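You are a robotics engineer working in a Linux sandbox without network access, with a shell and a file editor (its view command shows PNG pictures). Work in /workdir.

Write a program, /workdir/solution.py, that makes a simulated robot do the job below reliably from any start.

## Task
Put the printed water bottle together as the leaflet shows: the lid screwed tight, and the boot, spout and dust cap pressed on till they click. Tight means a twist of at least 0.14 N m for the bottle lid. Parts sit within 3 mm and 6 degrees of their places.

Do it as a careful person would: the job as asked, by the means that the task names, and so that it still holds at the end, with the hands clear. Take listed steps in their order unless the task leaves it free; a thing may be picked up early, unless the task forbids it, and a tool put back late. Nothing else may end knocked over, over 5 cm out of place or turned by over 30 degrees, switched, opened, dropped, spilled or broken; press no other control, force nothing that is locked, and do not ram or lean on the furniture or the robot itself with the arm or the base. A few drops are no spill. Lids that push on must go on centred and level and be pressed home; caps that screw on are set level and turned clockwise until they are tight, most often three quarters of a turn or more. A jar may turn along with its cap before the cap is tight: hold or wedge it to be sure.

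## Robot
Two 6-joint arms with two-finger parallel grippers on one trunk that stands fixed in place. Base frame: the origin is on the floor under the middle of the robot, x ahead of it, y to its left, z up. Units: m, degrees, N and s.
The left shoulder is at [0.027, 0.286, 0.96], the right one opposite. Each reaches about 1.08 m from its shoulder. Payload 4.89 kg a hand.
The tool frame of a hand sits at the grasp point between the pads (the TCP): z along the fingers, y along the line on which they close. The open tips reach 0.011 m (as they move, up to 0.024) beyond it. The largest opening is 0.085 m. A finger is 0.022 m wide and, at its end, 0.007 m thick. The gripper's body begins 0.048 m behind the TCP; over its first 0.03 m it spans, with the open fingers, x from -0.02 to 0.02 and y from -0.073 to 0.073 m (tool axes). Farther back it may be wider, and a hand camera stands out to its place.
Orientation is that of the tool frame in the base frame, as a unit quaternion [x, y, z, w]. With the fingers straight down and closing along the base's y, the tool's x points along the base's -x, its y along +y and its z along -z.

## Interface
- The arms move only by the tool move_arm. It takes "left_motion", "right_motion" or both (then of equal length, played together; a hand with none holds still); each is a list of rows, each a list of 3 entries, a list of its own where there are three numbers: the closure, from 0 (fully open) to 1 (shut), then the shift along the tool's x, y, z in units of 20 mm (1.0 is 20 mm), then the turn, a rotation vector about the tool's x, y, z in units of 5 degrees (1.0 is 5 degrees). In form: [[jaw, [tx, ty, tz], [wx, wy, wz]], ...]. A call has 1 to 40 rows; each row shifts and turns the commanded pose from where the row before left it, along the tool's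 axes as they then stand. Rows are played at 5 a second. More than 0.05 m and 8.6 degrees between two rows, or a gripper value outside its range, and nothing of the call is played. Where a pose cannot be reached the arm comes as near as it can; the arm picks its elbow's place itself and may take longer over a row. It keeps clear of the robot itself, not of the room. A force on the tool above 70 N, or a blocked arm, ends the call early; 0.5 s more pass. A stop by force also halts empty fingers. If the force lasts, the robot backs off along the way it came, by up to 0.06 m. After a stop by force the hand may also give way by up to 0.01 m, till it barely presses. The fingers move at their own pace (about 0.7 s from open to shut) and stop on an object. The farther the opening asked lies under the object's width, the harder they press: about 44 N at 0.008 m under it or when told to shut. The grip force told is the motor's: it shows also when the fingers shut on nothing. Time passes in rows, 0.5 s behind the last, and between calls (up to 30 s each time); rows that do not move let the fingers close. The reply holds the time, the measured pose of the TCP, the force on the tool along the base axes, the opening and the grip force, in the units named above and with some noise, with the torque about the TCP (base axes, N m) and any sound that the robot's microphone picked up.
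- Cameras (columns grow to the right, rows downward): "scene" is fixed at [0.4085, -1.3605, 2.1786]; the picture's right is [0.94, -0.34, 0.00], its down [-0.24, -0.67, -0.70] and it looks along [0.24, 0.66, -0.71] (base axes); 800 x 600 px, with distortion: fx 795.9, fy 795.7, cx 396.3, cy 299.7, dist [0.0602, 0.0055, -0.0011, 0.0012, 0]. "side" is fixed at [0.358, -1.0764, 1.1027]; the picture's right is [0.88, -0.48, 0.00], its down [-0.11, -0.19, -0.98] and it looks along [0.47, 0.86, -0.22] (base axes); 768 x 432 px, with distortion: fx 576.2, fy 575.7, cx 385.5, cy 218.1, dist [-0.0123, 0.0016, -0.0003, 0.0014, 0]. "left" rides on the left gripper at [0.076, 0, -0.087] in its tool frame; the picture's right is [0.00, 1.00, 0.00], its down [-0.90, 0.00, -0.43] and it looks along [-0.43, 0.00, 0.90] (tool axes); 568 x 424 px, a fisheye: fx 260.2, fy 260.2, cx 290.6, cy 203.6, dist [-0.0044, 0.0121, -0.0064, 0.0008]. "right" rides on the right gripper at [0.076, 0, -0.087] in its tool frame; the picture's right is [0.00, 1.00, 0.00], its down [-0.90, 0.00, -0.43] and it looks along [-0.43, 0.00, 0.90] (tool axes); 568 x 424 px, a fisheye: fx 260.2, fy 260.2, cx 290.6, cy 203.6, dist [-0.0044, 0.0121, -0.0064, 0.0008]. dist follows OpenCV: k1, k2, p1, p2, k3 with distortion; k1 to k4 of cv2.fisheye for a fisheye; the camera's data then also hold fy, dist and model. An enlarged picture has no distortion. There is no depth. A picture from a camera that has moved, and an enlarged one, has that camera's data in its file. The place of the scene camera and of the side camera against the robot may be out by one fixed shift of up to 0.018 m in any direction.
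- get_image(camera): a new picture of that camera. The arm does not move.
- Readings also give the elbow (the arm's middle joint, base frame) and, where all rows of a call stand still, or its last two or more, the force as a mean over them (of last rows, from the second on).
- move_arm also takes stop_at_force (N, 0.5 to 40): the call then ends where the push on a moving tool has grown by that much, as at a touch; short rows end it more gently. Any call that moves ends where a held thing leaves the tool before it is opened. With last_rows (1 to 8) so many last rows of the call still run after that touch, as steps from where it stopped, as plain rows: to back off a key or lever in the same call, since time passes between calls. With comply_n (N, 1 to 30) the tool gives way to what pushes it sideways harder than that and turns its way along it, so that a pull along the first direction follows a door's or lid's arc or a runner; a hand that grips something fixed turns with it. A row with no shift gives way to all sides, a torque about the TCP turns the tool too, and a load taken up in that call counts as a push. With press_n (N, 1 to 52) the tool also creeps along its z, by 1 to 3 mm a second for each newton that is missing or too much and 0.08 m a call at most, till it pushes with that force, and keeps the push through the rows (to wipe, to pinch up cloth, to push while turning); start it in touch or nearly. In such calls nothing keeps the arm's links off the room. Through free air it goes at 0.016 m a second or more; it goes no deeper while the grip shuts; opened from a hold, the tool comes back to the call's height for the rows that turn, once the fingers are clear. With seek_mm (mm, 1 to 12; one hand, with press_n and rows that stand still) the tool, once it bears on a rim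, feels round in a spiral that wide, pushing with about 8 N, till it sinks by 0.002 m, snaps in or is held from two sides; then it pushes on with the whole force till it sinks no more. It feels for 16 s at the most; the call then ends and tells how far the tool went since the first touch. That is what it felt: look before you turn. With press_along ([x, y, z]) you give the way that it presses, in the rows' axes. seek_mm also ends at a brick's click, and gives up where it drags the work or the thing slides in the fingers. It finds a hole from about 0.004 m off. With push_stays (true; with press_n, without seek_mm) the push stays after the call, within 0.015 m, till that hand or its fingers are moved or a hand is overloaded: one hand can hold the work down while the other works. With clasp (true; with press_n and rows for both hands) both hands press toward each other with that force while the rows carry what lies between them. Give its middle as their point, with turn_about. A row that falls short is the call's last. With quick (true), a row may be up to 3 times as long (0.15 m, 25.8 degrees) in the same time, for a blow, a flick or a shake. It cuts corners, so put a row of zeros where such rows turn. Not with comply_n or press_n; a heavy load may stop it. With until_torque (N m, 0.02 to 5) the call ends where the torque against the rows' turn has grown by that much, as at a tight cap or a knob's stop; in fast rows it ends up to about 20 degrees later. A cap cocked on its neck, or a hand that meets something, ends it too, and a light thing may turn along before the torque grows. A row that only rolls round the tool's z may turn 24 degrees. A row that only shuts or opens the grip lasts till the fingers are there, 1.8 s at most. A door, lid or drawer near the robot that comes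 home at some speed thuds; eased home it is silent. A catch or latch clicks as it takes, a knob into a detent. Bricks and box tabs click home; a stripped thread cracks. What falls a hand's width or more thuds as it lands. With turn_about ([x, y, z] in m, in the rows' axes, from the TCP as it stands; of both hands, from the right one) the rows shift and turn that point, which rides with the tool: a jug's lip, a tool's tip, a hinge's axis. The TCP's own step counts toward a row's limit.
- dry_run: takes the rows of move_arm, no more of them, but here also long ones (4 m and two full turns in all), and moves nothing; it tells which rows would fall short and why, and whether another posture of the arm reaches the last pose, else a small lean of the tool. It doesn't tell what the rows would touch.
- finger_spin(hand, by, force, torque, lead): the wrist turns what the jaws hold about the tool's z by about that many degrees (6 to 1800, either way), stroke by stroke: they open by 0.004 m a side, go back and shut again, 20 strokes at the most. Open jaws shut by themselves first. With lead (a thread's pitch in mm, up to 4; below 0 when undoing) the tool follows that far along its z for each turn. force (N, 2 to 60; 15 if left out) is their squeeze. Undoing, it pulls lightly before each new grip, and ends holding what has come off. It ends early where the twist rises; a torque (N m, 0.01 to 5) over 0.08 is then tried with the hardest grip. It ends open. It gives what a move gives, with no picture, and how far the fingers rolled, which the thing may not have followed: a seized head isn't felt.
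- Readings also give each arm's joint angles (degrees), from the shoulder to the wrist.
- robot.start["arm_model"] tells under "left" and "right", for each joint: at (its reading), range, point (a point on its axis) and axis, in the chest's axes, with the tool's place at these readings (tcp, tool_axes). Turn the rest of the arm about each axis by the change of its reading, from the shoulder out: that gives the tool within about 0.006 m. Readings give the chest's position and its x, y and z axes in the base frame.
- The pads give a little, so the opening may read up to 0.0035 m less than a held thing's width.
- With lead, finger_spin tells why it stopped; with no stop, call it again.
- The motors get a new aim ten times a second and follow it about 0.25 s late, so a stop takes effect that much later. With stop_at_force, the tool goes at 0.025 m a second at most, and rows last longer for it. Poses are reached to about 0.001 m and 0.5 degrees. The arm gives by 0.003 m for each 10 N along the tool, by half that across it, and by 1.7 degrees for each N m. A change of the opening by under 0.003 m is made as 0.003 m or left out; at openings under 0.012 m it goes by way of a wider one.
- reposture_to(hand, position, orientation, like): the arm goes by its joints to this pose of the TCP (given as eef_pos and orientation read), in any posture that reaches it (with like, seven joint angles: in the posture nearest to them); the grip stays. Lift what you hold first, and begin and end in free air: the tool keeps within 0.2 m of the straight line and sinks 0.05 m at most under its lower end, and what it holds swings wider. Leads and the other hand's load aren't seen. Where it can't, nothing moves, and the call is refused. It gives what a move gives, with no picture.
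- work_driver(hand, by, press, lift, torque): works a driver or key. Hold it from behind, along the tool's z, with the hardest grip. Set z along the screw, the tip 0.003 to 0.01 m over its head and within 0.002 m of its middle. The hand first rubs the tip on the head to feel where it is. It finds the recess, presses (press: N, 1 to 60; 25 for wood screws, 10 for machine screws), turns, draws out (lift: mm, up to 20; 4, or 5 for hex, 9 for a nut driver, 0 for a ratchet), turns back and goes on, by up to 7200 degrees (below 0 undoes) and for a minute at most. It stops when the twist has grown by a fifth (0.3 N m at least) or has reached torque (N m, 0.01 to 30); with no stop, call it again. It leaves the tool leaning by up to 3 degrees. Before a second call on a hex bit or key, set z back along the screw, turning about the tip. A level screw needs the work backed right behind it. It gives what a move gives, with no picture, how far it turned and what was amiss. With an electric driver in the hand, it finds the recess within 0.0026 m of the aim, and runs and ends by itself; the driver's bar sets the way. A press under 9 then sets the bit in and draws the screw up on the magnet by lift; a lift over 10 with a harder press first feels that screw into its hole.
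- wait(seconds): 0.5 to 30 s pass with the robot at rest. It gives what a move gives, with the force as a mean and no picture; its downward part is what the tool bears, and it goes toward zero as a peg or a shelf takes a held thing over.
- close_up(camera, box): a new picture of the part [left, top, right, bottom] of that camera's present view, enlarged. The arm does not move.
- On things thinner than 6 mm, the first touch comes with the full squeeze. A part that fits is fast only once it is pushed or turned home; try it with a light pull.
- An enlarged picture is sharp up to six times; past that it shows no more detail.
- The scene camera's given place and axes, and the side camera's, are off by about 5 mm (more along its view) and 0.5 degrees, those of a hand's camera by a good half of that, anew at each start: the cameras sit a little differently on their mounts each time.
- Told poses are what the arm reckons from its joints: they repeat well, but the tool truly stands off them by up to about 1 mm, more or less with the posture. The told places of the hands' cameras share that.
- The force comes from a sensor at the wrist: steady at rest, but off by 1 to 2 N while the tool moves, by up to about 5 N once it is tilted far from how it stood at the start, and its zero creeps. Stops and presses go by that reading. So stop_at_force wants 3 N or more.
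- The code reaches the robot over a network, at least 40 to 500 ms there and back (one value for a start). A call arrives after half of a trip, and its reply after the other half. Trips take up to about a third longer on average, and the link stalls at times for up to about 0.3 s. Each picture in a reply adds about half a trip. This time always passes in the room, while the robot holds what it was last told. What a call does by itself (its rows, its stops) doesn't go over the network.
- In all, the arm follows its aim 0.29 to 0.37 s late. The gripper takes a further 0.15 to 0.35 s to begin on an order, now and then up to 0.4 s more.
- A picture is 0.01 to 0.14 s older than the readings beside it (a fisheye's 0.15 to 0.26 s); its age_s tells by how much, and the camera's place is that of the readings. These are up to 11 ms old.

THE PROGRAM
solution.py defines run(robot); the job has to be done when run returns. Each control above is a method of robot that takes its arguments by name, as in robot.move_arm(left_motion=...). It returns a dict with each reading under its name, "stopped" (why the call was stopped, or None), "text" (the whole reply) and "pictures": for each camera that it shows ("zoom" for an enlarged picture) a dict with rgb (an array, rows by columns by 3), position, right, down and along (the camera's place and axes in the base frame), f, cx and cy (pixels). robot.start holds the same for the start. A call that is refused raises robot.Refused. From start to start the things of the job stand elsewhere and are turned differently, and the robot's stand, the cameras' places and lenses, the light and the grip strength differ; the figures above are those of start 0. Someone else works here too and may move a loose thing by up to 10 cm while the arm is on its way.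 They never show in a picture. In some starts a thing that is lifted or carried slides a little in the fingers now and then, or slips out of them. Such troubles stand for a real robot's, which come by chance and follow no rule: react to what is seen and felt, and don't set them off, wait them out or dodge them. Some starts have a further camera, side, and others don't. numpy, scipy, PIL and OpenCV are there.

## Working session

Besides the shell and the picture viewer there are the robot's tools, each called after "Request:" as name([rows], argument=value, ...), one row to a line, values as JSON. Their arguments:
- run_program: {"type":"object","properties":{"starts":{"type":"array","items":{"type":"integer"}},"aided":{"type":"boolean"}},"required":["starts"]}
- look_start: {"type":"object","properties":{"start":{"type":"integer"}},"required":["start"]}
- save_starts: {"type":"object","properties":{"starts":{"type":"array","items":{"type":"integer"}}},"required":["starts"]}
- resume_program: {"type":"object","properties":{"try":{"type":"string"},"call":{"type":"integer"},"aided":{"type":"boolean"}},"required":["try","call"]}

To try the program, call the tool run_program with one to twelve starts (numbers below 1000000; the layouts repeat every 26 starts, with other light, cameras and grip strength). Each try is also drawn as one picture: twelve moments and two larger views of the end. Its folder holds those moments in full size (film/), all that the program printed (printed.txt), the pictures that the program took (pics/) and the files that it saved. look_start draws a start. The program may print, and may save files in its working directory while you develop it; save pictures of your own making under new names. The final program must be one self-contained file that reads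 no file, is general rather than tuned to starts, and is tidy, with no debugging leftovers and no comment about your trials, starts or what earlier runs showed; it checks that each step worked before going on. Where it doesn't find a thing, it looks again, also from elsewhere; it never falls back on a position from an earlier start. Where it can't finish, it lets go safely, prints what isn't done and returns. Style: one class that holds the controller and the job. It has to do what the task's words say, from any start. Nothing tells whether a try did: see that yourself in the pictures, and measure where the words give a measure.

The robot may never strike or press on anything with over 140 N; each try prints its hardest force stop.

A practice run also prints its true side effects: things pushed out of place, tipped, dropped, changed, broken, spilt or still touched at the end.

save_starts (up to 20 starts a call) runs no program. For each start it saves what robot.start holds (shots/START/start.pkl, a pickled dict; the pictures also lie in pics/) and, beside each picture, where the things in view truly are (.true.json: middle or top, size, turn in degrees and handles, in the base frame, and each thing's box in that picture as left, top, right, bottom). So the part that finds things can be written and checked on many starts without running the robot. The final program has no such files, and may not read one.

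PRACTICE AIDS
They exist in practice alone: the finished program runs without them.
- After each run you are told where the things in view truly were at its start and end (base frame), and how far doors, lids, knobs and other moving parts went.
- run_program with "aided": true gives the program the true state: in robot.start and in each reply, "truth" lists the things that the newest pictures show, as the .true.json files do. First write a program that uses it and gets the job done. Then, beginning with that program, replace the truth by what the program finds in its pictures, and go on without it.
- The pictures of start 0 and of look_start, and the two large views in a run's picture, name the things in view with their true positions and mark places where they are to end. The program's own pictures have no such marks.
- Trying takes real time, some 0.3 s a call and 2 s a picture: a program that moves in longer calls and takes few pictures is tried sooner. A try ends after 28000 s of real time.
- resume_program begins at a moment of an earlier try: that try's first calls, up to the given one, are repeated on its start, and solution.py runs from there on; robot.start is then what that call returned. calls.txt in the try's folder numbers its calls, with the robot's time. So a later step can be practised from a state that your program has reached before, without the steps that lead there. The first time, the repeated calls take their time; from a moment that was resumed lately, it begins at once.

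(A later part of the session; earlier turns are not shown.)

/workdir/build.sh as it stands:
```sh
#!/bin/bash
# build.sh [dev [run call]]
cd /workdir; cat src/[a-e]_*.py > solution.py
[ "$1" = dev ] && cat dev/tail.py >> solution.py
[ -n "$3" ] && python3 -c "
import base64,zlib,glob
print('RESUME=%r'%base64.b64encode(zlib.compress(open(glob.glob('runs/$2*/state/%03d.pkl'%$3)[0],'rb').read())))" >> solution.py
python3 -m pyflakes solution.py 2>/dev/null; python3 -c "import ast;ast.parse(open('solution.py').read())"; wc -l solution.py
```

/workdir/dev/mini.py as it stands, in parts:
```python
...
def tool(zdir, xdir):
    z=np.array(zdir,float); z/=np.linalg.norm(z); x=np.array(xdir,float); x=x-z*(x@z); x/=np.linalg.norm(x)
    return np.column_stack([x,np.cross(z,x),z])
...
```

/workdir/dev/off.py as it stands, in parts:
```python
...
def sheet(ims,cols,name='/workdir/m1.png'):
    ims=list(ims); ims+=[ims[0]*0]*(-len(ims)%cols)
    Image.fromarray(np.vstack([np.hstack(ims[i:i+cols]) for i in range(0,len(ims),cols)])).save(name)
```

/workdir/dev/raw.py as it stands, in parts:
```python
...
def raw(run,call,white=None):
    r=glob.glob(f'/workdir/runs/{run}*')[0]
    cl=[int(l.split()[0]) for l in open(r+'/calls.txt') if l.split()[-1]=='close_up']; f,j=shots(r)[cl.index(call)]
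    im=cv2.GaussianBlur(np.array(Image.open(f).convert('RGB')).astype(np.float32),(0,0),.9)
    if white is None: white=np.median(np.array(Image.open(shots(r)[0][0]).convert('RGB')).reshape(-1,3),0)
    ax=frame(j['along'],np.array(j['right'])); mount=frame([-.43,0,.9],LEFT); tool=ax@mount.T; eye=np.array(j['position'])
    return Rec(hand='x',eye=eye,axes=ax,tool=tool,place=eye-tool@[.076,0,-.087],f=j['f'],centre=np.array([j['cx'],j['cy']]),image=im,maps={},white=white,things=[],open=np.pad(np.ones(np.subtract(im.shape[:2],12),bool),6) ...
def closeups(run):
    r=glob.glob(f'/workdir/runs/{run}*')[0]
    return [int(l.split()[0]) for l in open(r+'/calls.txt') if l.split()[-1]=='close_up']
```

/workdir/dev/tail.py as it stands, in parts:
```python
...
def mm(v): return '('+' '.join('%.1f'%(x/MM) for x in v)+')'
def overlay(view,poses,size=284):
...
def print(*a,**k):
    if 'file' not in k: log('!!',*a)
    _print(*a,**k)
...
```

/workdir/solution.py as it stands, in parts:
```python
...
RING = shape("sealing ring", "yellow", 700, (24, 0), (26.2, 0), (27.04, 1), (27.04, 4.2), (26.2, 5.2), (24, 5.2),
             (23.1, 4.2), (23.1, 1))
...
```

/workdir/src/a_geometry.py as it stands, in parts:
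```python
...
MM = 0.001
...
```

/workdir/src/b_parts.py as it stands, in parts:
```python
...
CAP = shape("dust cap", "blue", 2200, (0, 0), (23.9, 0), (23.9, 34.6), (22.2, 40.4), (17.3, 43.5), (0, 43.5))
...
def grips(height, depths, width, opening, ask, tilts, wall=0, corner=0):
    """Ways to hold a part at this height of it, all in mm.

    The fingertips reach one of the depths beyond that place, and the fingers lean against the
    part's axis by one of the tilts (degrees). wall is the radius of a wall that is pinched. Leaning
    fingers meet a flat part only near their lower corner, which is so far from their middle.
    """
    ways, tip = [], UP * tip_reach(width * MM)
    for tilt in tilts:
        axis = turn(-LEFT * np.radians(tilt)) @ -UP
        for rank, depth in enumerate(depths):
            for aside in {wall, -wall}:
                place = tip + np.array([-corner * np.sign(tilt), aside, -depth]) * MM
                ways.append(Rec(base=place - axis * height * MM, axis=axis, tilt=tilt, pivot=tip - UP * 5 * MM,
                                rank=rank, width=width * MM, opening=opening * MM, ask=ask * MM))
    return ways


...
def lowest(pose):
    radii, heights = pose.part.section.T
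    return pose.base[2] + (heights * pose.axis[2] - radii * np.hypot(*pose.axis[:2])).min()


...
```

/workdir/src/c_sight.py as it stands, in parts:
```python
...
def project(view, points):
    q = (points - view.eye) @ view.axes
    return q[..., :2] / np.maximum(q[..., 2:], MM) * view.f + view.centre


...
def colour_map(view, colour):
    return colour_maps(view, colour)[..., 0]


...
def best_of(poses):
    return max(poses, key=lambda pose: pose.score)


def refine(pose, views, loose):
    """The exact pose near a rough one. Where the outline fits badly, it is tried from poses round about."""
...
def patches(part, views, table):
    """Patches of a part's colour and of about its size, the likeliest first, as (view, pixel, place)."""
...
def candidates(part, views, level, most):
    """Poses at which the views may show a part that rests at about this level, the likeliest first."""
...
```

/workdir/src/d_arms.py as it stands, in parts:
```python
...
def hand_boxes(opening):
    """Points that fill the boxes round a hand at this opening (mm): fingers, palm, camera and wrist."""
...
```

View /workdir/m1.png

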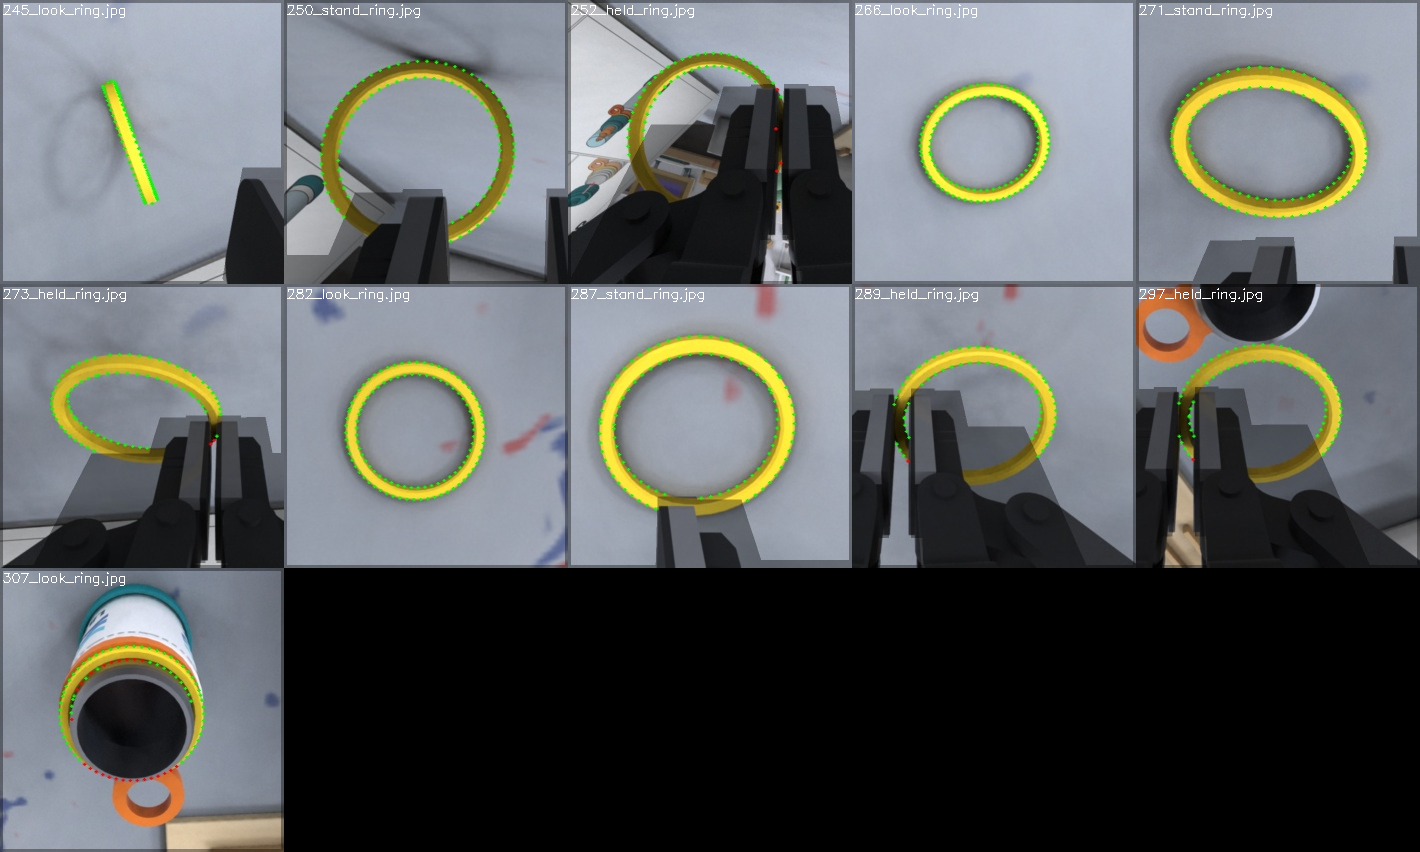

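```bash
cd /workdir && cp -r src old/src5 && ./build.sh dev 055_start1522 240 && cat >> solution.py <<'E'
STOP=4; MOST=285
RING.grips=[g for g in RING.grips if abs(g.tilt)!=45 and abs(g.tilt)!=32]
E
```

```text
1564 solution.py
```

Request:
resume_program(try="055_start1522", call=240, aided=true)

```text
start 1522: the program ran to its end; ended at 658 s after 46 calls; force stops 0; side effects: none; picture: runs/058_start1522/film.png
truly, at the start (base frame, m): bottle boot middle [0.94, -0.164, 0.75], turned 9.0 degrees; carry loop middle [0.915, 0.057, 0.76], turned -91.0 degrees; sealing ring middle [0.917, 0.247, 0.758], turned -91.0 degrees; drinking straw middle [0.935, -0.427, 0.815], turned -89.0 degrees; printed bottle middle [0.894, 0.149, 0.776], turned -81.0 degrees; bottle lid middle [0.919, -0.336, 0.761], turned 74.0 degrees; drinking spout middle [0.905, -0.515, 0.763], turned -14.0 degrees; dust cap middle [0.919, -0.6, 0.767], turned -16.0 degrees
truly, at the end (base frame, m): bottle boot middle [0.747, -0.001, 0.75], turned 41.0 degrees; carry loop middle [0.76, 0.0, 0.848], turned 6.0 degrees; sealing ring middle [0.746, -0.001, 0.855], turned -119.0 degrees; drinking straw middle [0.935, -0.427, 0.815], turned -89.0 degrees; printed bottle middle [0.747, -0.001, 0.806], turned 163.0 degrees; bottle lid middle [0.919, -0.336, 0.761], turned 74.0 degrees; drinking spout middle [0.905, -0.515, 0.763], turned -14.0 degrees; dust cap middle [0.919, -0.6, 0.767], turned -16.0 degrees; bottle parts board middle [0.916, 0.145, 0.748], turned -91.0 degrees; small yellow t-shirt middle [0.797, 0.458, 0.775], its own corners (two of the hem, then the upper outer ends) [[0.719, 0.451, 0.745], [0.791, 0.461, 0.745], [0.847, 0.357, 0.745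], [0.743, 0.533, 0.745]], the middle of its top edge [0.882, 0.433, 0.749], 21% lying open
Traceback (most recent call last):
  File "solution.py", line 1561, in run
    try: d.run()
         ~~~~~^^
  File "solution.py", line 1559, in <lambda>
    d.run=lambda:(d.assemble(),d.park(),print('done'))
                  ~~~~~~~~~~^^
  File "solution.py", line 1394, in assemble
    self.advance()
    ~~~~~~~~~~~~^^
  File "solution.py", line 1476, in advance
    if len(s.mounted)>=STOP or N[0]>MOST: raise LookupError('dev stop')
                                          ^^^^^^^^^^^^^^^^^^^^^^^^^^^^^
LookupError: dev stop
```

```bash
cd /workdir && cut -c1-220 runs/058_start1522/log.txt | head -40
```

```text
   1 c241 == sealing ring clicks 1 (747.2 -2.9 739.5)
   8 c245 look sealing ring right OK 2 (1031.1 -173.8 764.7) share 0.99 err(1.1 -1.8 -2.3) tilt 89.7/90 
   8 c245 grip tilt 90 rank 0 tool 30 q6 6 gaps (33.3 72.9)
  21 c250    jaws 0.0 -> 4.9 (1011.1 -173.8 798.9) [0.2 1.8 2.4]
  21 c250 stand-off share 0.96 err(1.7 -1.4 -2.2) tilt 89.9/91 w 4.9
  24 c252 held share 0.95 sunk -2.0 off grip (0.0 0.1 -2.3) 0.1 deg w 4.9 err(0.3 -1.2 -0.8) tilt 90.0/91
  24 c252 put_down
  25 c252 carry 74 rows  0.6s 29 26 30 26 25 25 28 24 27 28 28 29 28
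  56 c256    .  (844.3 -183.5 786.2) F [0.9, -2.2, -1.0] w 4.9 stopped in row 9 (right hand): the force on the tool changed by as much as  
  56 c256 let go lean 45 drop -0.6
  59 c258 == sealing ring clicks 1 (747.2 -2.9 739.5)
  68 c262 look sealing ring right OK 2 (839.3 -171.6 741.7) share 0.99 err(0.3 -1.6 -0.3) tilt 1.1/0 
  68 c262 grip tilt 0 rank 0 tool 0 q6 7 gaps (1.0 68.2)
  80 c267    jaws 0.0 -> 5.9 (839.7 -195.3 764.6) [ 0.3 -0.5  0.5]
  80 c267 stand-off share 0.97 err(-0.6 -0.1 -1.5) tilt 0.4/0 w 5.9
  84 c269 held share 0.94 sunk -0.3 off grip (-0.3 -0.0 -0.3) 0.3 deg w 5.9 err(0.6 -1.4 -1.2) tilt 0.4/0
  84 c269 carry 22 rows  0.3s 25 25 25 25 38 51 65 65 77 89 102 114 127 140 140 147 155 155 155 155 155 154
  95 c272 carry 24 rows  0.1s 144 145 145 150 150 150 150 150 155 155 155 155
 107 c276 held share 0.95 sunk -0.5 off grip (-0.2 0.5 -0.5) 0.5 deg w 5.9 err(0.2 -0.4 -1.0) tilt 0.8/1
 109 c277 aim share 0.97 moved (0.2 1.0 0.0) err(0.3 -0.9 -0.9) tilt 0.0/0
 114 c279    .  (768.3 -13.8 892.0) F [0.0, 0.0, 1.8] w 5.9 stopped in row 5 (right hand): the force on the tool changed by as much as  
 118 c280    .  (768.3 -13.8 892.0) F [0.0, 0.0, 2.0] w 5.9 stopped in row 4 (right hand): the force on the tool changed by as much as  
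 118 c280 lower True (0.1 -0.3 127.1)
 121 c282 == sealing ring clicks 1 (747.3 -1.9 739.5)
 129 c286 look sealing ring right OK 2 (746.9 -2.0 853.9) share 0.69 err(0.9 -1.0 -1.1) tilt 0.7/0 vs seat (-0.4 -0.0 -0.2)
 129 c286 !! Traceback (most recent call last):
  File "solution.py", line 1561, in run
    try: d.run()
         ~~~~~^^
  File "solution.py", line 1559, in <lambda>
    d.run=lambda:(d.assemble(),d.park(),print('done'))
                  ~~~~~~~~~~^^
  File "solution.py", line 1394, in assemble
    self.advance()
    ~~~~~~~~~~~~^^
  File "solution.py", line 1476, in advance
    if len(s.mounted)>=STOP or N[0]>MOST: raise LookupError('dev stop')
                                          ^^^^^^^^^^^^^^^^^^^^^^^^^^^^^
LookupError: dev stop
```

```bash
cd /workdir && python3 - <<'E'
p='src/b_parts.py'; s=open(p).read()
s=s.replace("        for rank, depth in enumerate(depths):","        for rank, depth in enumerate(depths, 2 if corner else 0):")
open(p,'w').write(s)
E
./build.sh && awk 'length>120' solution.py; grep -n "truth\|open(\|pickle" solution.py; cp solution.py old/final2.py; sed -n '/^def grips/,/^CAP.grips/p' solution.py
```

```text
1414 solution.py
def grips(height, depths, width, opening, ask, tilts, wall=0, corner=0):
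    """Ways to hold a part at this height of it, all in mm.

    The fingertips reach one of the depths beyond that place, and the fingers lean against the
    part's axis by one of the tilts (degrees). wall is the radius of a wall that is pinched. Leaning
    fingers meet a flat part only near their lower corner, which is so far from their middle.
    """
    ways, tip = [], UP * tip_reach(width * MM)
    for tilt in tilts:
        axis = turn(-LEFT * np.radians(tilt)) @ -UP
        for rank, depth in enumerate(depths, 2 if corner else 0):
            for aside in {wall, -wall}:
                place = tip + np.array([-corner * np.sign(tilt), aside, -depth]) * MM
                ways.append(Rec(base=place - axis * height * MM, axis=axis, tilt=tilt, pivot=tip - UP * 5 * MM,
                                rank=rank, width=width * MM, opening=opening * MM, ask=ask * MM))
    return ways


def tip_reach(width):
    """How far the fingertips reach beyond the TCP at this opening."""
    return np.sqrt(0.057 ** 2 - (width / 2 - 0.006) ** 2) - 0.0326


ANY_TILT = range(-165, 181, 15)
ASKEW = [tilt for tilt in ANY_TILT if abs(tilt) > 30]
LEANING = (20, -20, 32, -32, 45, -45)
BOOT.grips = grips(15, (7,), 3.5, 28, 0, (0, 10, -10, 20, -20), wall=29.3) + grips(9, (4, 1), 62, 82, 46, ASKEW)
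BOTTLE.grips = (grips(112, (10,), 44.6, 66, 34, (0,))
                + grips(85, (16, 10, 5), 56.5, 78, 46, (tilt for tilt in ANY_TILT if 0 < abs(tilt) < 120)))
LOOP.grips = (grips(5, (3.8, 2.4), 55, 70, 51.5, (0, 8, -8)) + grips(5, (3, 1.5), 55, 70, 51.5, LEANING, corner=8)
              + grips(4, (8, 4), 55, 70, 51.5, ASKEW))
RING.grips = (grips(3.5, (2.2, 1), 6, 20, 0, (0, 8, -8), wall=23.7)
              + grips(3.5, (1, 0), 6, 20, 0, LEANING, wall=23.7, corner=8))
RING.grips += [changed(RING.grips[0], base=UP * (tip_reach(0) + 0.016) - face * RING.height / 2, axis=face, tilt=90)
               for face in (LEFT, -LEFT)]       # one that stands on its edge is taken by its faces
LID.grips = grips(10, (6, 4, 1.5), 55, 72, 45, ANY_TILT)
STRAW.grips = grips(128, (6,), 7, 24, 0, (0,)) + [
    grip for tilt, depth in ((-60, -1.5), (-75, 1.5), (-90, 3.5))
    for grip in grips(70, (depth, depth - 1.5), 7, 24, 0, (tilt,))]
SPOUT.grips = grips(8, (5.5, 3.5, 1), 26.8, 42, 13, ANY_TILT)
CAP.grips = grips(20, (12, 7, 2), 47, 64, 41, ANY_TILT)
```

Request:
run_program(starts=[2001,2102,2203,2304,2405,2506])

```text
start 2001: the program ran to its end; ended at 838 s after 354 calls; force stops 0; side effects: none; picture: runs/059_start2001/film.png
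truly, at the start (base frame, m): bottle boot middle [0.907, -0.084, 0.75], turned 4.0 degrees; carry loop middle [0.849, 0.127, 0.76], turned -91.0 degrees; sealing ring middle [0.854, 0.317, 0.758], turned -91.0 degrees; drinking straw middle [0.858, -0.381, 0.815], turned -90.0 degrees; printed bottle middle [0.907, 0.25, 0.774], turned 67.0 degrees; bottle lid middle [0.827, -0.3, 0.761], turned 91.0 degrees; drinking spout middle [0.895, -0.414, 0.763], turned 2.0 degrees; dust cap middle [0.858, -0.511, 0.769], turned -90.0 degrees; small yellow t-shirt middle [0.747, 0.508, 0.775], its own corners (two of the hem, then the upper outer ends) [[0.669, 0.501, 0.745], [0.741, 0.511, 0.745], [0.798, 0.407, 0.745], [0.693, 0.583, 0.745]], the middle of its top edge [0.832, 0.483, 0.749], 21% lying open; bottle parts board middle [0.851, 0.215, 0.748], turned -91.0 degrees; lid parts board middle [0.858, -0.405, 0.764], turned -90.0 degrees; shirt tote middle [0.852, 0.495, 0.77], turned -90.0 degrees; small green t-shirt middle [0.956, 0.502, 0.776], its own corners (two of the hem, then the upper outer ends) [[0.938, 0.494, 0.765], [0.959, 0.488, 0.745], [0.975, 0.562, 0.745], [0.98, 0.398, 0.752]], the middle of its top edge [1.018, 0.498, 0.745], 20% lying open
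truly, at the end (base frame, m): bottle boot middle [0.75, -0.003, 0.75], turned 20.0 degrees; carry loop middle [0.762, -0.006, 0.848], turned -17.0 degrees; sealing ring middle [0.75, -0.002, 0.855], turned -151.0 degrees; drinking straw middle [0.751, -0.002, 0.834], turned -30.0 degrees; printed bottle middle [0.75, -0.003, 0.806], turned 46.0 degrees; bottle lid middle [0.75, -0.003, 0.871], turned 153.0 degrees; drinking spout middle [0.75, -0.003, 0.893], turned 107.0 degrees; dust cap middle [0.75, -0.003, 0.895], turned -14.0 degrees; small yellow t-shirt middle [0.747, 0.508, 0.775], its own corners (two of the hem, then the upper outer ends) [[0.669, 0.501, 0.745], [0.741, 0.511, 0.745], [0.798, 0.407, 0.745], [0.693, 0.583, 0.745]], the middle of its top edge [0.832, 0.483, 0.749], 21% lying open
The bottle is put together.

start 2102: the program ran to its end; ended at 983 s after 375 calls; force stops 0; side effects: none; picture: runs/059_start2102/film.png
truly, at the start (base frame, m): bottle boot middle [0.872, -0.091, 0.75], turned 5.0 degrees; carry loop middle [0.871, 0.105, 0.76], turned -85.0 degrees; sealing ring middle [0.854, 0.294, 0.758], turned -85.0 degrees; drinking straw middle [0.883, -0.377, 0.815], turned -90.0 degrees; printed bottle middle [0.862, 0.206, 0.81], turned -85.0 degrees; bottle lid middle [0.914, -0.32, 0.761], turned -77.0 degrees; drinking spout middle [0.849, -0.429, 0.763], turned -83.0 degrees; dust cap middle [0.851, -0.534, 0.767], turned -171.0 degrees; bottle parts board middle [0.863, 0.192, 0.748], turned -85.0 degrees; small yellow t-shirt middle [0.746, 0.508, 0.775], its own corners (two of the hem, then the upper outer ends) [[0.669, 0.501, 0.745], [0.741, 0.511, 0.745], [0.797, 0.407, 0.745],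 [0.692, 0.583, 0.745]], the middle of its top edge [0.831, 0.484, 0.749], 21% lying open
truly, at the end (base frame, m): bottle boot middle [0.753, -0.006, 0.75], turned 32.0 degrees; carry loop middle [0.767, -0.009, 0.848], turned -12.0 degrees; sealing ring middle [0.752, -0.006, 0.855], turned -129.0 degrees; drinking straw middle [0.753, -0.007, 0.834], turned -11.0 degrees; printed bottle middle [0.753, -0.006, 0.806], turned -133.0 degrees; bottle lid middle [0.753, -0.006, 0.871], turned 70.0 degrees; drinking spout middle [0.753, -0.006, 0.893], turned -127.0 degrees; dust cap middle [0.753, -0.006, 0.895], turned 136.0 degrees; small yellow t-shirt middle [0.746, 0.508, 0.775], its own corners (two of the hem, then the upper outer ends) [[0.669, 0.501, 0.745], [0.741, 0.511, 0.745], [0.797, 0.407, 0.745], [0.692, 0.583, 0.745]], the middle of its top edge [0.831, 0.484, 0.749], 21% lying open
The bottle is put together.

start 2203: the program ran to its end; ended at 1354 s after 545 calls; force stops 0; side effects: none; picture: runs/059_start2203/film.png
truly, at the start (base frame, m): bottle boot middle [0.868, -0.126, 0.75], turned -35.0 degrees; carry loop middle [0.843, 0.117, 0.76], turned -98.0 degrees; sealing ring middle [0.868, 0.306, 0.758], turned -98.0 degrees; drinking straw middle [0.877, -0.384, 0.815], turned -91.0 degrees; printed bottle middle [0.835, 0.226, 0.776], turned 119.0 degrees; bottle lid middle [0.86, -0.29, 0.761], turned -100.0 degrees; drinking spout middle [0.804, -0.368, 0.752], turned 31.0 degrees; dust cap middle [0.912, -0.471, 0.769], turned -62.0 degrees; bottle parts board middle [0.855, 0.205, 0.748], turned -98.0 degrees; small yellow t-shirt middle [0.747, 0.508, 0.775], its own corners (two of the hem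, then the upper outer ends) [[0.669, 0.501, 0.745], [0.741, 0.511, 0.745], [0.798, 0.407, 0.745], [0.693, 0.583, 0.745]], the middle of its top edge [0.832, 0.483, 0.749], 21% lying open; lid parts board middle [0.876, -0.408, 0.764], turned -91.0 degrees; shirt tote middle [0.852, 0.495, 0.77], turned -90.0 degrees
truly, at the end (base frame, m): bottle boot middle [0.748, -0.001, 0.75], turned -34.0 degrees; carry loop middle [0.76, -0.01, 0.848], turned -37.0 degrees; sealing ring middle [0.749, -0.001, 0.855], turned -167.0 degrees; drinking straw middle [0.748, -0.002, 0.834], turned -30.0 degrees; printed bottle middle [0.748, -0.001, 0.806], turned 98.0 degrees; bottle lid middle [0.748, -0.001, 0.871], turned -54.0 degrees; drinking spout middle [0.748, -0.001, 0.893], turned 71.0 degrees; dust cap middle [0.912, -0.471, 0.769], turned -62.0 degrees; small yellow t-shirt middle [0.747, 0.508, 0.775], its own corners (two of the hem, then the upper outer ends) [[0.669, 0.501, 0.745], [0.741, 0.511, 0.745], [0.798, 0.407, 0.745], [0.693, 0.583, 0.745]], the middle of its top edge [0.832, 0.483, 0.749], 21% lying open
the fingers met something at the dust cap; trying again
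the fingers missed the dust cap; trying again
there was no room for the fingers at the dust cap; trying again
there was no room for the fingers at the dust cap; trying again
there was no room for the fingers at the dust cap; trying again
there was no room for the fingers at the dust cap; trying again
there was no room for the fingers at the dust cap; trying again
there was no room for the fingers at the dust cap; trying again
there was no room for the fingers at the dust cap; trying again
there was no room for the fingers at the dust cap; trying again
there was no room for the fingers at the dust cap; trying again
there was no room for the fingers at the dust cap; trying again
there was no room for the fingers at the dust cap; trying again
there was no room for the fingers at the dust cap; trying again
there was no room for the fingers at the dust cap; trying again
there was no room for the fingers at the dust cap; trying again
there was no room for the fingers at the dust cap; trying again
there was no room for the fingers at the dust cap; trying again
there was no room for the fingers at the dust cap; trying again
there was no room for the fingers at the dust cap; trying again
there was no room for the fingers at the dust cap; trying again
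there was no room for the fingers at the dust cap; trying again
there was no room for the fingers at the dust cap; trying again
there was no room for the fingers at the dust cap; trying again
Not done: dust cap; the dust cap doesn't get to its place.

start 2304: the program ran to its end; ended at 840 s after 357 calls; force stops 0; side effects: none; picture: runs/059_start2304/film.png
truly, at the start (base frame, m): bottle boot middle [0.908, -0.113, 0.75], turned 6.0 degrees; carry loop middle [0.887, 0.126, 0.76], turned -89.0 degrees; sealing ring middle [0.882, 0.316, 0.758], turned -89.0 degrees; drinking straw middle [0.878, -0.376, 0.815], turned -90.0 degrees; printed bottle middle [0.884, 0.228, 0.81], turned -89.0 degrees; bottle lid middle [0.839, -0.264, 0.758], turned 123.0 degrees; drinking spout middle [0.823, -0.446, 0.759], turned 71.0 degrees; dust cap middle [0.912, -0.523, 0.768], turned -22.0 degrees; bottle parts board middle [0.885, 0.214, 0.748], turned -89.0 degrees; small yellow t-shirt middle [0.747, 0.508, 0.775], its own corners (two of the hem, then the upper outer ends) [[0.669, 0.501, 0.745], [0.741, 0.511, 0.745], [0.798, 0.407, 0.745], [0.693, 0.583, 0.745]], the middle of its top edge [0.832, 0.483, 0.749], 21% lying open
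truly, at the end (base frame, m): bottle boot middle [0.752, 0.0, 0.75], turned 13.0 degrees; carry loop middle [0.765, -0.005, 0.848], turned -26.0 degrees; sealing ring middle [0.752, 0.0, 0.854], turned -159.0 degrees; drinking straw middle [0.752, 0.0, 0.833], turned -31.0 degrees; printed bottle middle [0.752, 0.0, 0.806], turned -160.0 degrees; bottle lid middle [0.752, 0.0, 0.87], turned -166.0 degrees; drinking spout middle [0.752, 0.0, 0.893], turned 133.0 degrees; dust cap middle [0.752, 0.0, 0.895], turned 111.0 degrees; small yellow t-shirt middle [0.747, 0.508, 0.775], its own corners (two of the hem, then the upper outer ends) [[0.669, 0.501, 0.745], [0.741, 0.511, 0.745], [0.798, 0.407, 0.745], [0.693, 0.583, 0.745]], the middle of its top edge [0.832, 0.483, 0.749], 21% lying open
The bottle is put together.

start 2405: the program ran to its end; ended at 969 s after 388 calls; force stops 0; side effects: none; picture: runs/059_start2405/film.png
truly, at the start (base frame, m): bottle boot middle [0.899, -0.056, 0.75], turned 9.0 degrees; carry loop middle [0.858, 0.117, 0.76], turned -81.0 degrees; sealing ring middle [0.828, 0.305, 0.758], turned -81.0 degrees; drinking straw middle [0.871, -0.373, 0.815], turned -88.0 degrees; printed bottle middle [0.842, 0.218, 0.81], turned -81.0 degrees; bottle lid middle [0.838, -0.315, 0.761], turned -51.0 degrees; drinking spout middle [0.909, -0.413, 0.763], turned 96.0 degrees; dust cap middle [0.907, -0.531, 0.767], turned -33.0 degrees; small yellow t-shirt middle [0.747, 0.508, 0.775], its own corners (two of the hem, then the upper outer ends) [[0.669, 0.501, 0.745], [0.741, 0.511, 0.745], [0.798, 0.407, 0.745], [0.693, 0.583, 0.745]], the middle of its top edge [0.832, 0.483, 0.749], 21% lying open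; bottle parts board middle [0.844, 0.204, 0.748], turned -81.0 degrees; lid parts board middle [0.872, -0.397, 0.764], turned -88.0 degrees; shirt tote middle [0.852, 0.495, 0.77], turned -90.0 degrees; small green t-shirt middle [0.956, 0.502, 0.776], its own corners (two of the hem, then the upper outer ends) [[0.938, 0.494, 0.765], [0.959, 0.488, 0.745], [0.975, 0.562, 0.745], [0.98, 0.398, 0.752]], the middle of its top edge [1.018, 0.498, 0.745], 20% lying open
truly, at the end (base frame, m): bottle boot middle [0.746, -0.001, 0.75], turned 34.0 degrees; carry loop middle [0.758, -0.006, 0.848], turned -23.0 degrees; sealing ring middle [0.746, -0.001, 0.854], turned -146.0 degrees; drinking straw middle [0.746, -0.002, 0.833], turned -4.0 degrees; printed bottle middle [0.746, -0.001, 0.806], turned -134.0 degrees; bottle lid middle [0.746, -0.001, 0.87], turned 37.0 degrees; drinking spout middle [0.746, -0.001, 0.893], turned -158.0 degrees; dust cap middle [0.746, -0.001, 0.895], turned 77.0 degrees; small yellow t-shirt middle [0.747, 0.508, 0.775], its own corners (two of the hem, then the upper outer ends) [[0.669, 0.501, 0.745], [0.741, 0.511, 0.745], [0.798, 0.407, 0.745], [0.693, 0.583, 0.745]], the middle of its top edge [0.832, 0.483, 0.749], 21% lying open
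The bottle is put together.

start 2506: the program ran to its end; ended at 912 s after 375 calls; force stops 0; side effects: none; picture: runs/059_start2506/film.png
truly, at the start (base frame, m): bottle boot middle [0.901, -0.104, 0.75], turned 31.0 degrees; carry loop middle [0.84, 0.107, 0.76], turned -90.0 degrees; sealing ring middle [0.841, 0.297, 0.758], turned -90.0 degrees; drinking straw middle [0.864, -0.374, 0.815], turned -93.0 degrees; printed bottle middle [0.791, 0.214, 0.774], turned -90.0 degrees; bottle lid middle [0.864, -0.277, 0.761], turned -140.0 degrees; drinking spout middle [0.93, -0.452, 0.755], turned -69.0 degrees; dust cap middle [0.832, -0.53, 0.768], turned 58.0 degrees; bottle parts board middle [0.84, 0.195, 0.748], turned -90.0 degrees; small yellow t-shirt middle [0.746, 0.508, 0.775], its own corners (two of the hem, then the upper outer ends) [[0.669, 0.501, 0.745], [0.741, 0.511, 0.745], [0.797, 0.407, 0.745], [0.692, 0.583, 0.745]], the middle of its top edge [0.831, 0.484, 0.749], 21% lying open
truly, at the end (base frame, m): bottle boot middle [0.745, -0.007, 0.75], turned 44.0 degrees; carry loop middle [0.757, -0.011, 0.848], turned -18.0 degrees; sealing ring middle [0.745, -0.007, 0.855], turned -155.0 degrees; drinking straw middle [0.745, -0.008, 0.834], turned -33.0 degrees; printed bottle middle [0.745, -0.007, 0.806], turned -134.0 degrees; bottle lid middle [0.745, -0.007, 0.871], turned 140.0 degrees; drinking spout middle [0.745, -0.007, 0.893], turned 7.0 degrees; dust cap middle [0.745, -0.007, 0.895], turned -3.0 degrees; small yellow t-shirt middle [0.746, 0.508, 0.775], its own corners (two of the hem, then the upper outer ends) [[0.669, 0.501, 0.745], [0.741, 0.511, 0.745], [0.797, 0.407, 0.745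], [0.692, 0.583, 0.745]], the middle of its top edge [0.831, 0.484, 0.749], 21% lying open
the bottle has been moved; trying again
The bottle is put together.
```

```bash
cd /workdir && ls runs/059_start2203 && ls runs/059_start2203/pics | wc -l && cat dev/strip.py dev/raw.py && sed -n '330,400p' runs/059_start2203/calls.txt | awk '{printf "%s:%s:%s  ", $1,$2,$4}'
```

```text
calls.txt
film
film.png
pics
printed.txt
solution.py
398
import sys,glob
from PIL import Image, ImageDraw
r=glob.glob('/workdir/runs/'+sys.argv[1]+'*')[0]; a,b=int(sys.argv[2]),int(sys.argv[3]); S=int(sys.argv[4]) if len(sys.argv)>4 else 170
cl=[int(l.split()[0]) for l in open(r+'/calls.txt') if l.split()[-1]=='close_up']; fs=sorted(glob.glob(r+'/pics/*_zoom.png'))
W=[(c,f) for c,f in zip(cl,fs) if a<=c<=b]; n=1360//S
o=Image.new('RGB',(n*S,-(-len(W)//n)*S))
for i,(c,f) in enumerate(W):
    m=Image.open(f).convert('RGB'); m.thumbnail((S,S)); ImageDraw.Draw(m).text((4,4),str(c),fill='red'); o.paste(m,(i%n*S,i//n*S))
o.save('/workdir/m1.png')
from off import *
def raw(run,call,white=None):
    r=glob.glob(f'/workdir/runs/{run}*')[0]
    cl=[int(l.split()[0]) for l in open(r+'/calls.txt') if l.split()[-1]=='close_up']; f,j=shots(r)[cl.index(call)]
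    im=cv2.GaussianBlur(np.array(Image.open(f).convert('RGB')).astype(np.float32),(0,0),.9)
    if white is None: white=np.median(np.array(Image.open(shots(r)[0][0]).convert('RGB')).reshape(-1,3),0)
    ax=frame(j['along'],np.array(j['right'])); mount=frame([-.43,0,.9],LEFT); tool=ax@mount.T; eye=np.array(j['position'])
    return Rec(hand='x',eye=eye,axes=ax,tool=tool,place=eye-tool@[.076,0,-.087],f=j['f'],centre=np.array([j['cx'],j['cy']]),image=im,maps={},white=white,things=[],open=np.pad(np.ones(np.subtract(im.shape[:2],12),bool),6))
def closeups(run):
    r=glob.glob(f'/workdir/runs/{run}*')[0]
    return [int(l.split()[0]) for l in open(r+'/calls.txt') if l.split()[-1]=='close_up']
330:836.5:move_arm  331:840.5:move_arm  332:840.8:close_up  333:844.2:move_arm  334:844.6:close_up  335:848.5:move_arm  336:848.8:close_up  337:852.2:move_arm  338:852.5:close_up  339:856.8:move_arm  340:863.7:move_arm  341:864.0:close_up  342:867.4:move_arm  343:868.7:move_arm  344:872.4:move_arm  345:872.7:close_up  346:876.1:move_arm  347:876.4:close_up  348:881.3:move_arm  349:881.6:close_up  350:885.1:move_arm  351:885.3:close_up  352:893.2:move_arm  353:899.8:move_arm  354:900.0:close_up  355:903.7:move_arm  356:905.2:move_arm  357:906.7:move_arm  358:908.0:move_arm  359:914.2:move_arm  360:914.5:close_up  361:917.7:move_arm  362:918.0:close_up  363:922.9:move_arm  364:923.1:close_up  365:926.5:move_arm  366:926.8:close_up  367:930.9:move_arm  368:931.2:close_up  369:934.6:move_arm  370:934.9:close_up  371:939.7:move_arm  372:940.0:close_up  373:943.4:move_arm  374:943.7:close_up  375:948.2:move_arm  376:948.4:close_up  377:951.9:move_arm  378:952.2:close_up  379:957.1:move_arm  380:957.4:close_up  381:960.8:move_arm  382:961.1:close_up  383:965.1:move_arm  384:965.4:close_up  385:968.8:move_arm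  386:969.1:close_up  387:975.1:move_arm  388:980.0:move_arm  389:980.3:close_up  390:983.7:move_arm  391:984.0:close_up  392:988.1:move_arm  393:988.4:close_up  394:991.9:move_arm  395:992.1:close_up  396:997.3:move_arm  397:1002.1:move_arm  398:1002.3:close_up  399:1005.8:move_arm  400:1006.0:close_up  
```

View /workdir/runs/059_start2203/film.png

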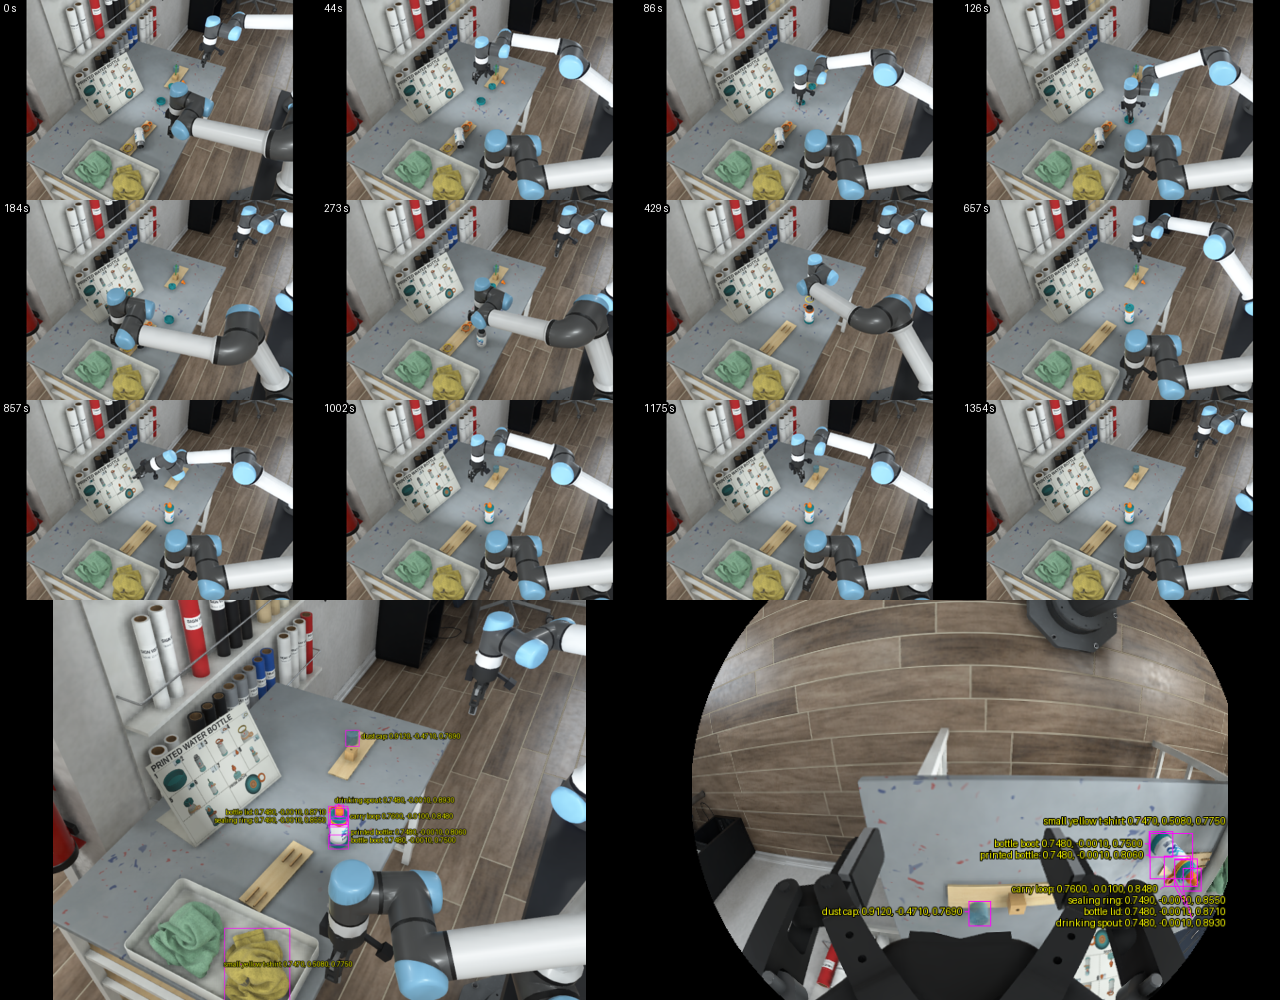

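```bash
cd /workdir && python3 dev/strip.py 059_start2203 318 372 226
```

```text
(no output)
```

View /workdir/m1.png

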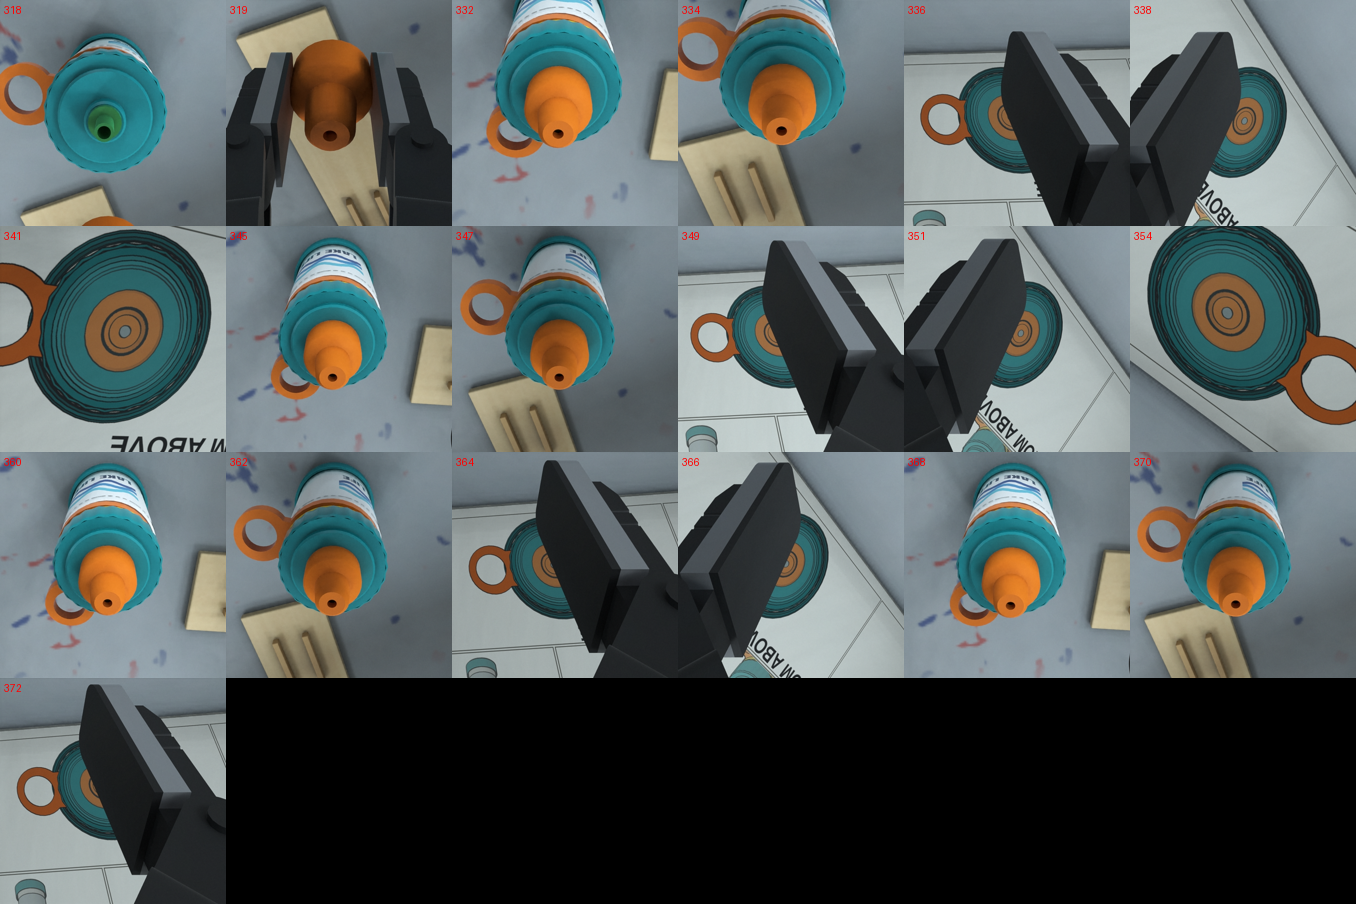

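```bash
cd /workdir && cat dev/off.py | sed -n 20,60p; python3 - <<'E'
import sys; sys.path.insert(0,'dev')
from raw import *
print(closeups('059_start2203')[:60])
E
python3 dev/strip.py 059_start2203 0 100 170
```

```text
        mask=np.pad(np.ones(np.subtract(rgb.shape[:2],12),np.uint8),6); tool='_held_' in f
        for pts in hand_boxes(round(v.width/MM))[:7]:
            cv2.fillConvexPoly(mask,cv2.convexHull(np.clip(project(v,pts if tool else v.place+pts@v.tool.T),-9999,9999).astype(np.int32)),0)
        v.open=mask>0; V.append(v)
    p=pose_of(BY[d['part']],d['base'],d['axis']); t=d['truth']
    p.true=t and np.array(t['centre'])-(heading(t['yaw'])*.0135 if p.part is LOOP else 0); p.tilt=t and t['tilt']
    return p,V
def files(run,pat): return sorted(glob.glob(f'/workdir/runs/{run}*/ov/{pat}.pkl'))
def sheet(ims,cols,name='/workdir/m1.png'):
    ims=list(ims); ims+=[ims[0]*0]*(-len(ims)%cols)
    Image.fromarray(np.vstack([np.hstack(ims[i:i+cols]) for i in range(0,len(ims),cols)])).save(name)
[3, 5, 7, 9, 12, 14, 16, 19, 21, 28, 30, 33, 42, 44, 47, 50, 52, 55, 58, 60, 64, 67, 69, 72, 75, 77, 79, 81, 83, 86, 88, 90, 92, 94, 96, 99, 101, 104, 108, 116, 118, 121, 125, 128, 131, 132, 143, 145, 147, 149, 152, 156, 159, 162, 163, 171, 173, 175, 177, 180]
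```

View /workdir/m1.png

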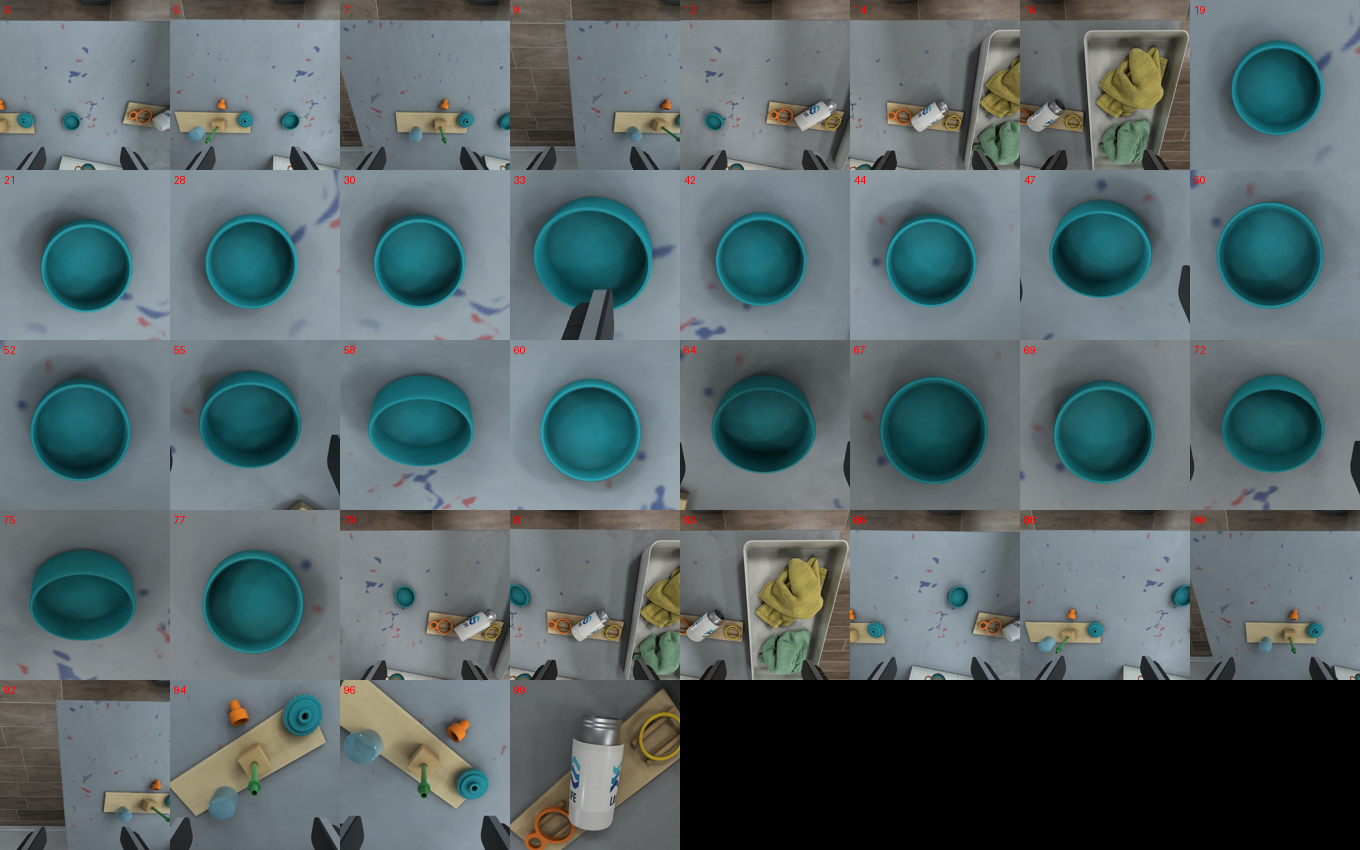

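```bash
cd /workdir && cat >> dev/raw.py <<'E'
def masked(run,call,white,hand='x',width=85):
    v=raw(run,call,white); v.hand=hand; mask=v.open.astype(np.uint8)
    for pts in hand_boxes(width)[:7]:
        cv2.fillConvexPoly(mask,cv2.convexHull(np.clip(project(v,v.place+pts@v.tool.T),-9999,9999).astype(np.int32)),0)
    v.open=mask>0; return v
def white_of(run,call): return np.median(raw(run,call,np.ones(3)).image.reshape(-1,3),0)
E
cat > dev/t6.py <<'E'
import sys; sys.path.insert(0,'dev')
from raw import *
R='059_start2203'; wr,wl=white_of(R,3),white_of(R,12); print(wr,wl)
V=[masked(R,c,wl,'l') for c in (79,81,83)]+[masked(R,c,wr,'r') for c in (86,88,90,92)]
for v,px,pl in patches(CAP,V,.74): print('patch',V.index(v) if False else [i for i,w in enumerate(V) if w is v],mm(pl))
for p in candidates(CAP,V,.74,5): print(mm(p.middle),p.axis.round(2),'share %.2f score %.1f'%(p.share,p.score/MM),'low',mm([lowest(p)]))
g=[p for p in candidates(CAP,V,.74,5) if p.middle[0]>1][:1]
ims=[]
for cs in ((336,338),(349,351),(364,366)):
    W=[masked(R,c,wr) for c in cs]
    p=refine(g[0],W,False) if g else None
    o=candidates(CAP,W,.74,2)
    p=best_of(([p] if p else [])+[refine(q,W,False) for q in o]); g=[p]
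    print(cs,mm(p.middle),p.axis.round(2),'share %.2f score %.1f'%(p.share,p.score/MM),'low',mm([lowest(p)]))
    ims+=[overlay(v,[p]) for v in W]
ims+=[np.repeat(cv2.resize((colour_map(v,'blue')*255).astype(np.uint8),(284,284))[...,None],3,2) for v in V[3:]+W]
sheet(ims,4)
E
python3 dev/t6.py
```

```text
[126.09  137.398 143.237] [119.594 122.62  123.751]
patch [5] (916.4 -474.1 769.8)
patch [6] (917.1 -473.4 769.8)
patch [4] (913.6 -474.1 769.8)
patch [0] (817.1 226.3 769.8)
patch [0] (1067.4 -61.0 769.8)
patch [3] (1065.7 -68.4 769.8)
(913.3 -475.1 766.6) [-0.09 -0.    1.  ] share 0.76 score 153.3 low (742.9)
(1077.4 -65.2 779.2) [-0.64  0.08  0.77] share 0.75 score 38.1 low (747.2)
(828.4 225.8 788.1) [-0.22  0.07  0.97] share 0.32 score -54.3 low (761.5)
(336, 338) (1074.0 -71.0 793.4) [-0.39  0.01  0.92] share 0.72 score 78.3 low (764.1)
(349, 351) (1079.4 -74.9 798.7) [-0.44 -0.11  0.89] share 0.72 score 76.7 low (768.4)
(364, 366) (1106.0 -73.8 782.6) [ 0.28  0.   -0.96] share 0.73 score 73.3 low (756.9)
```

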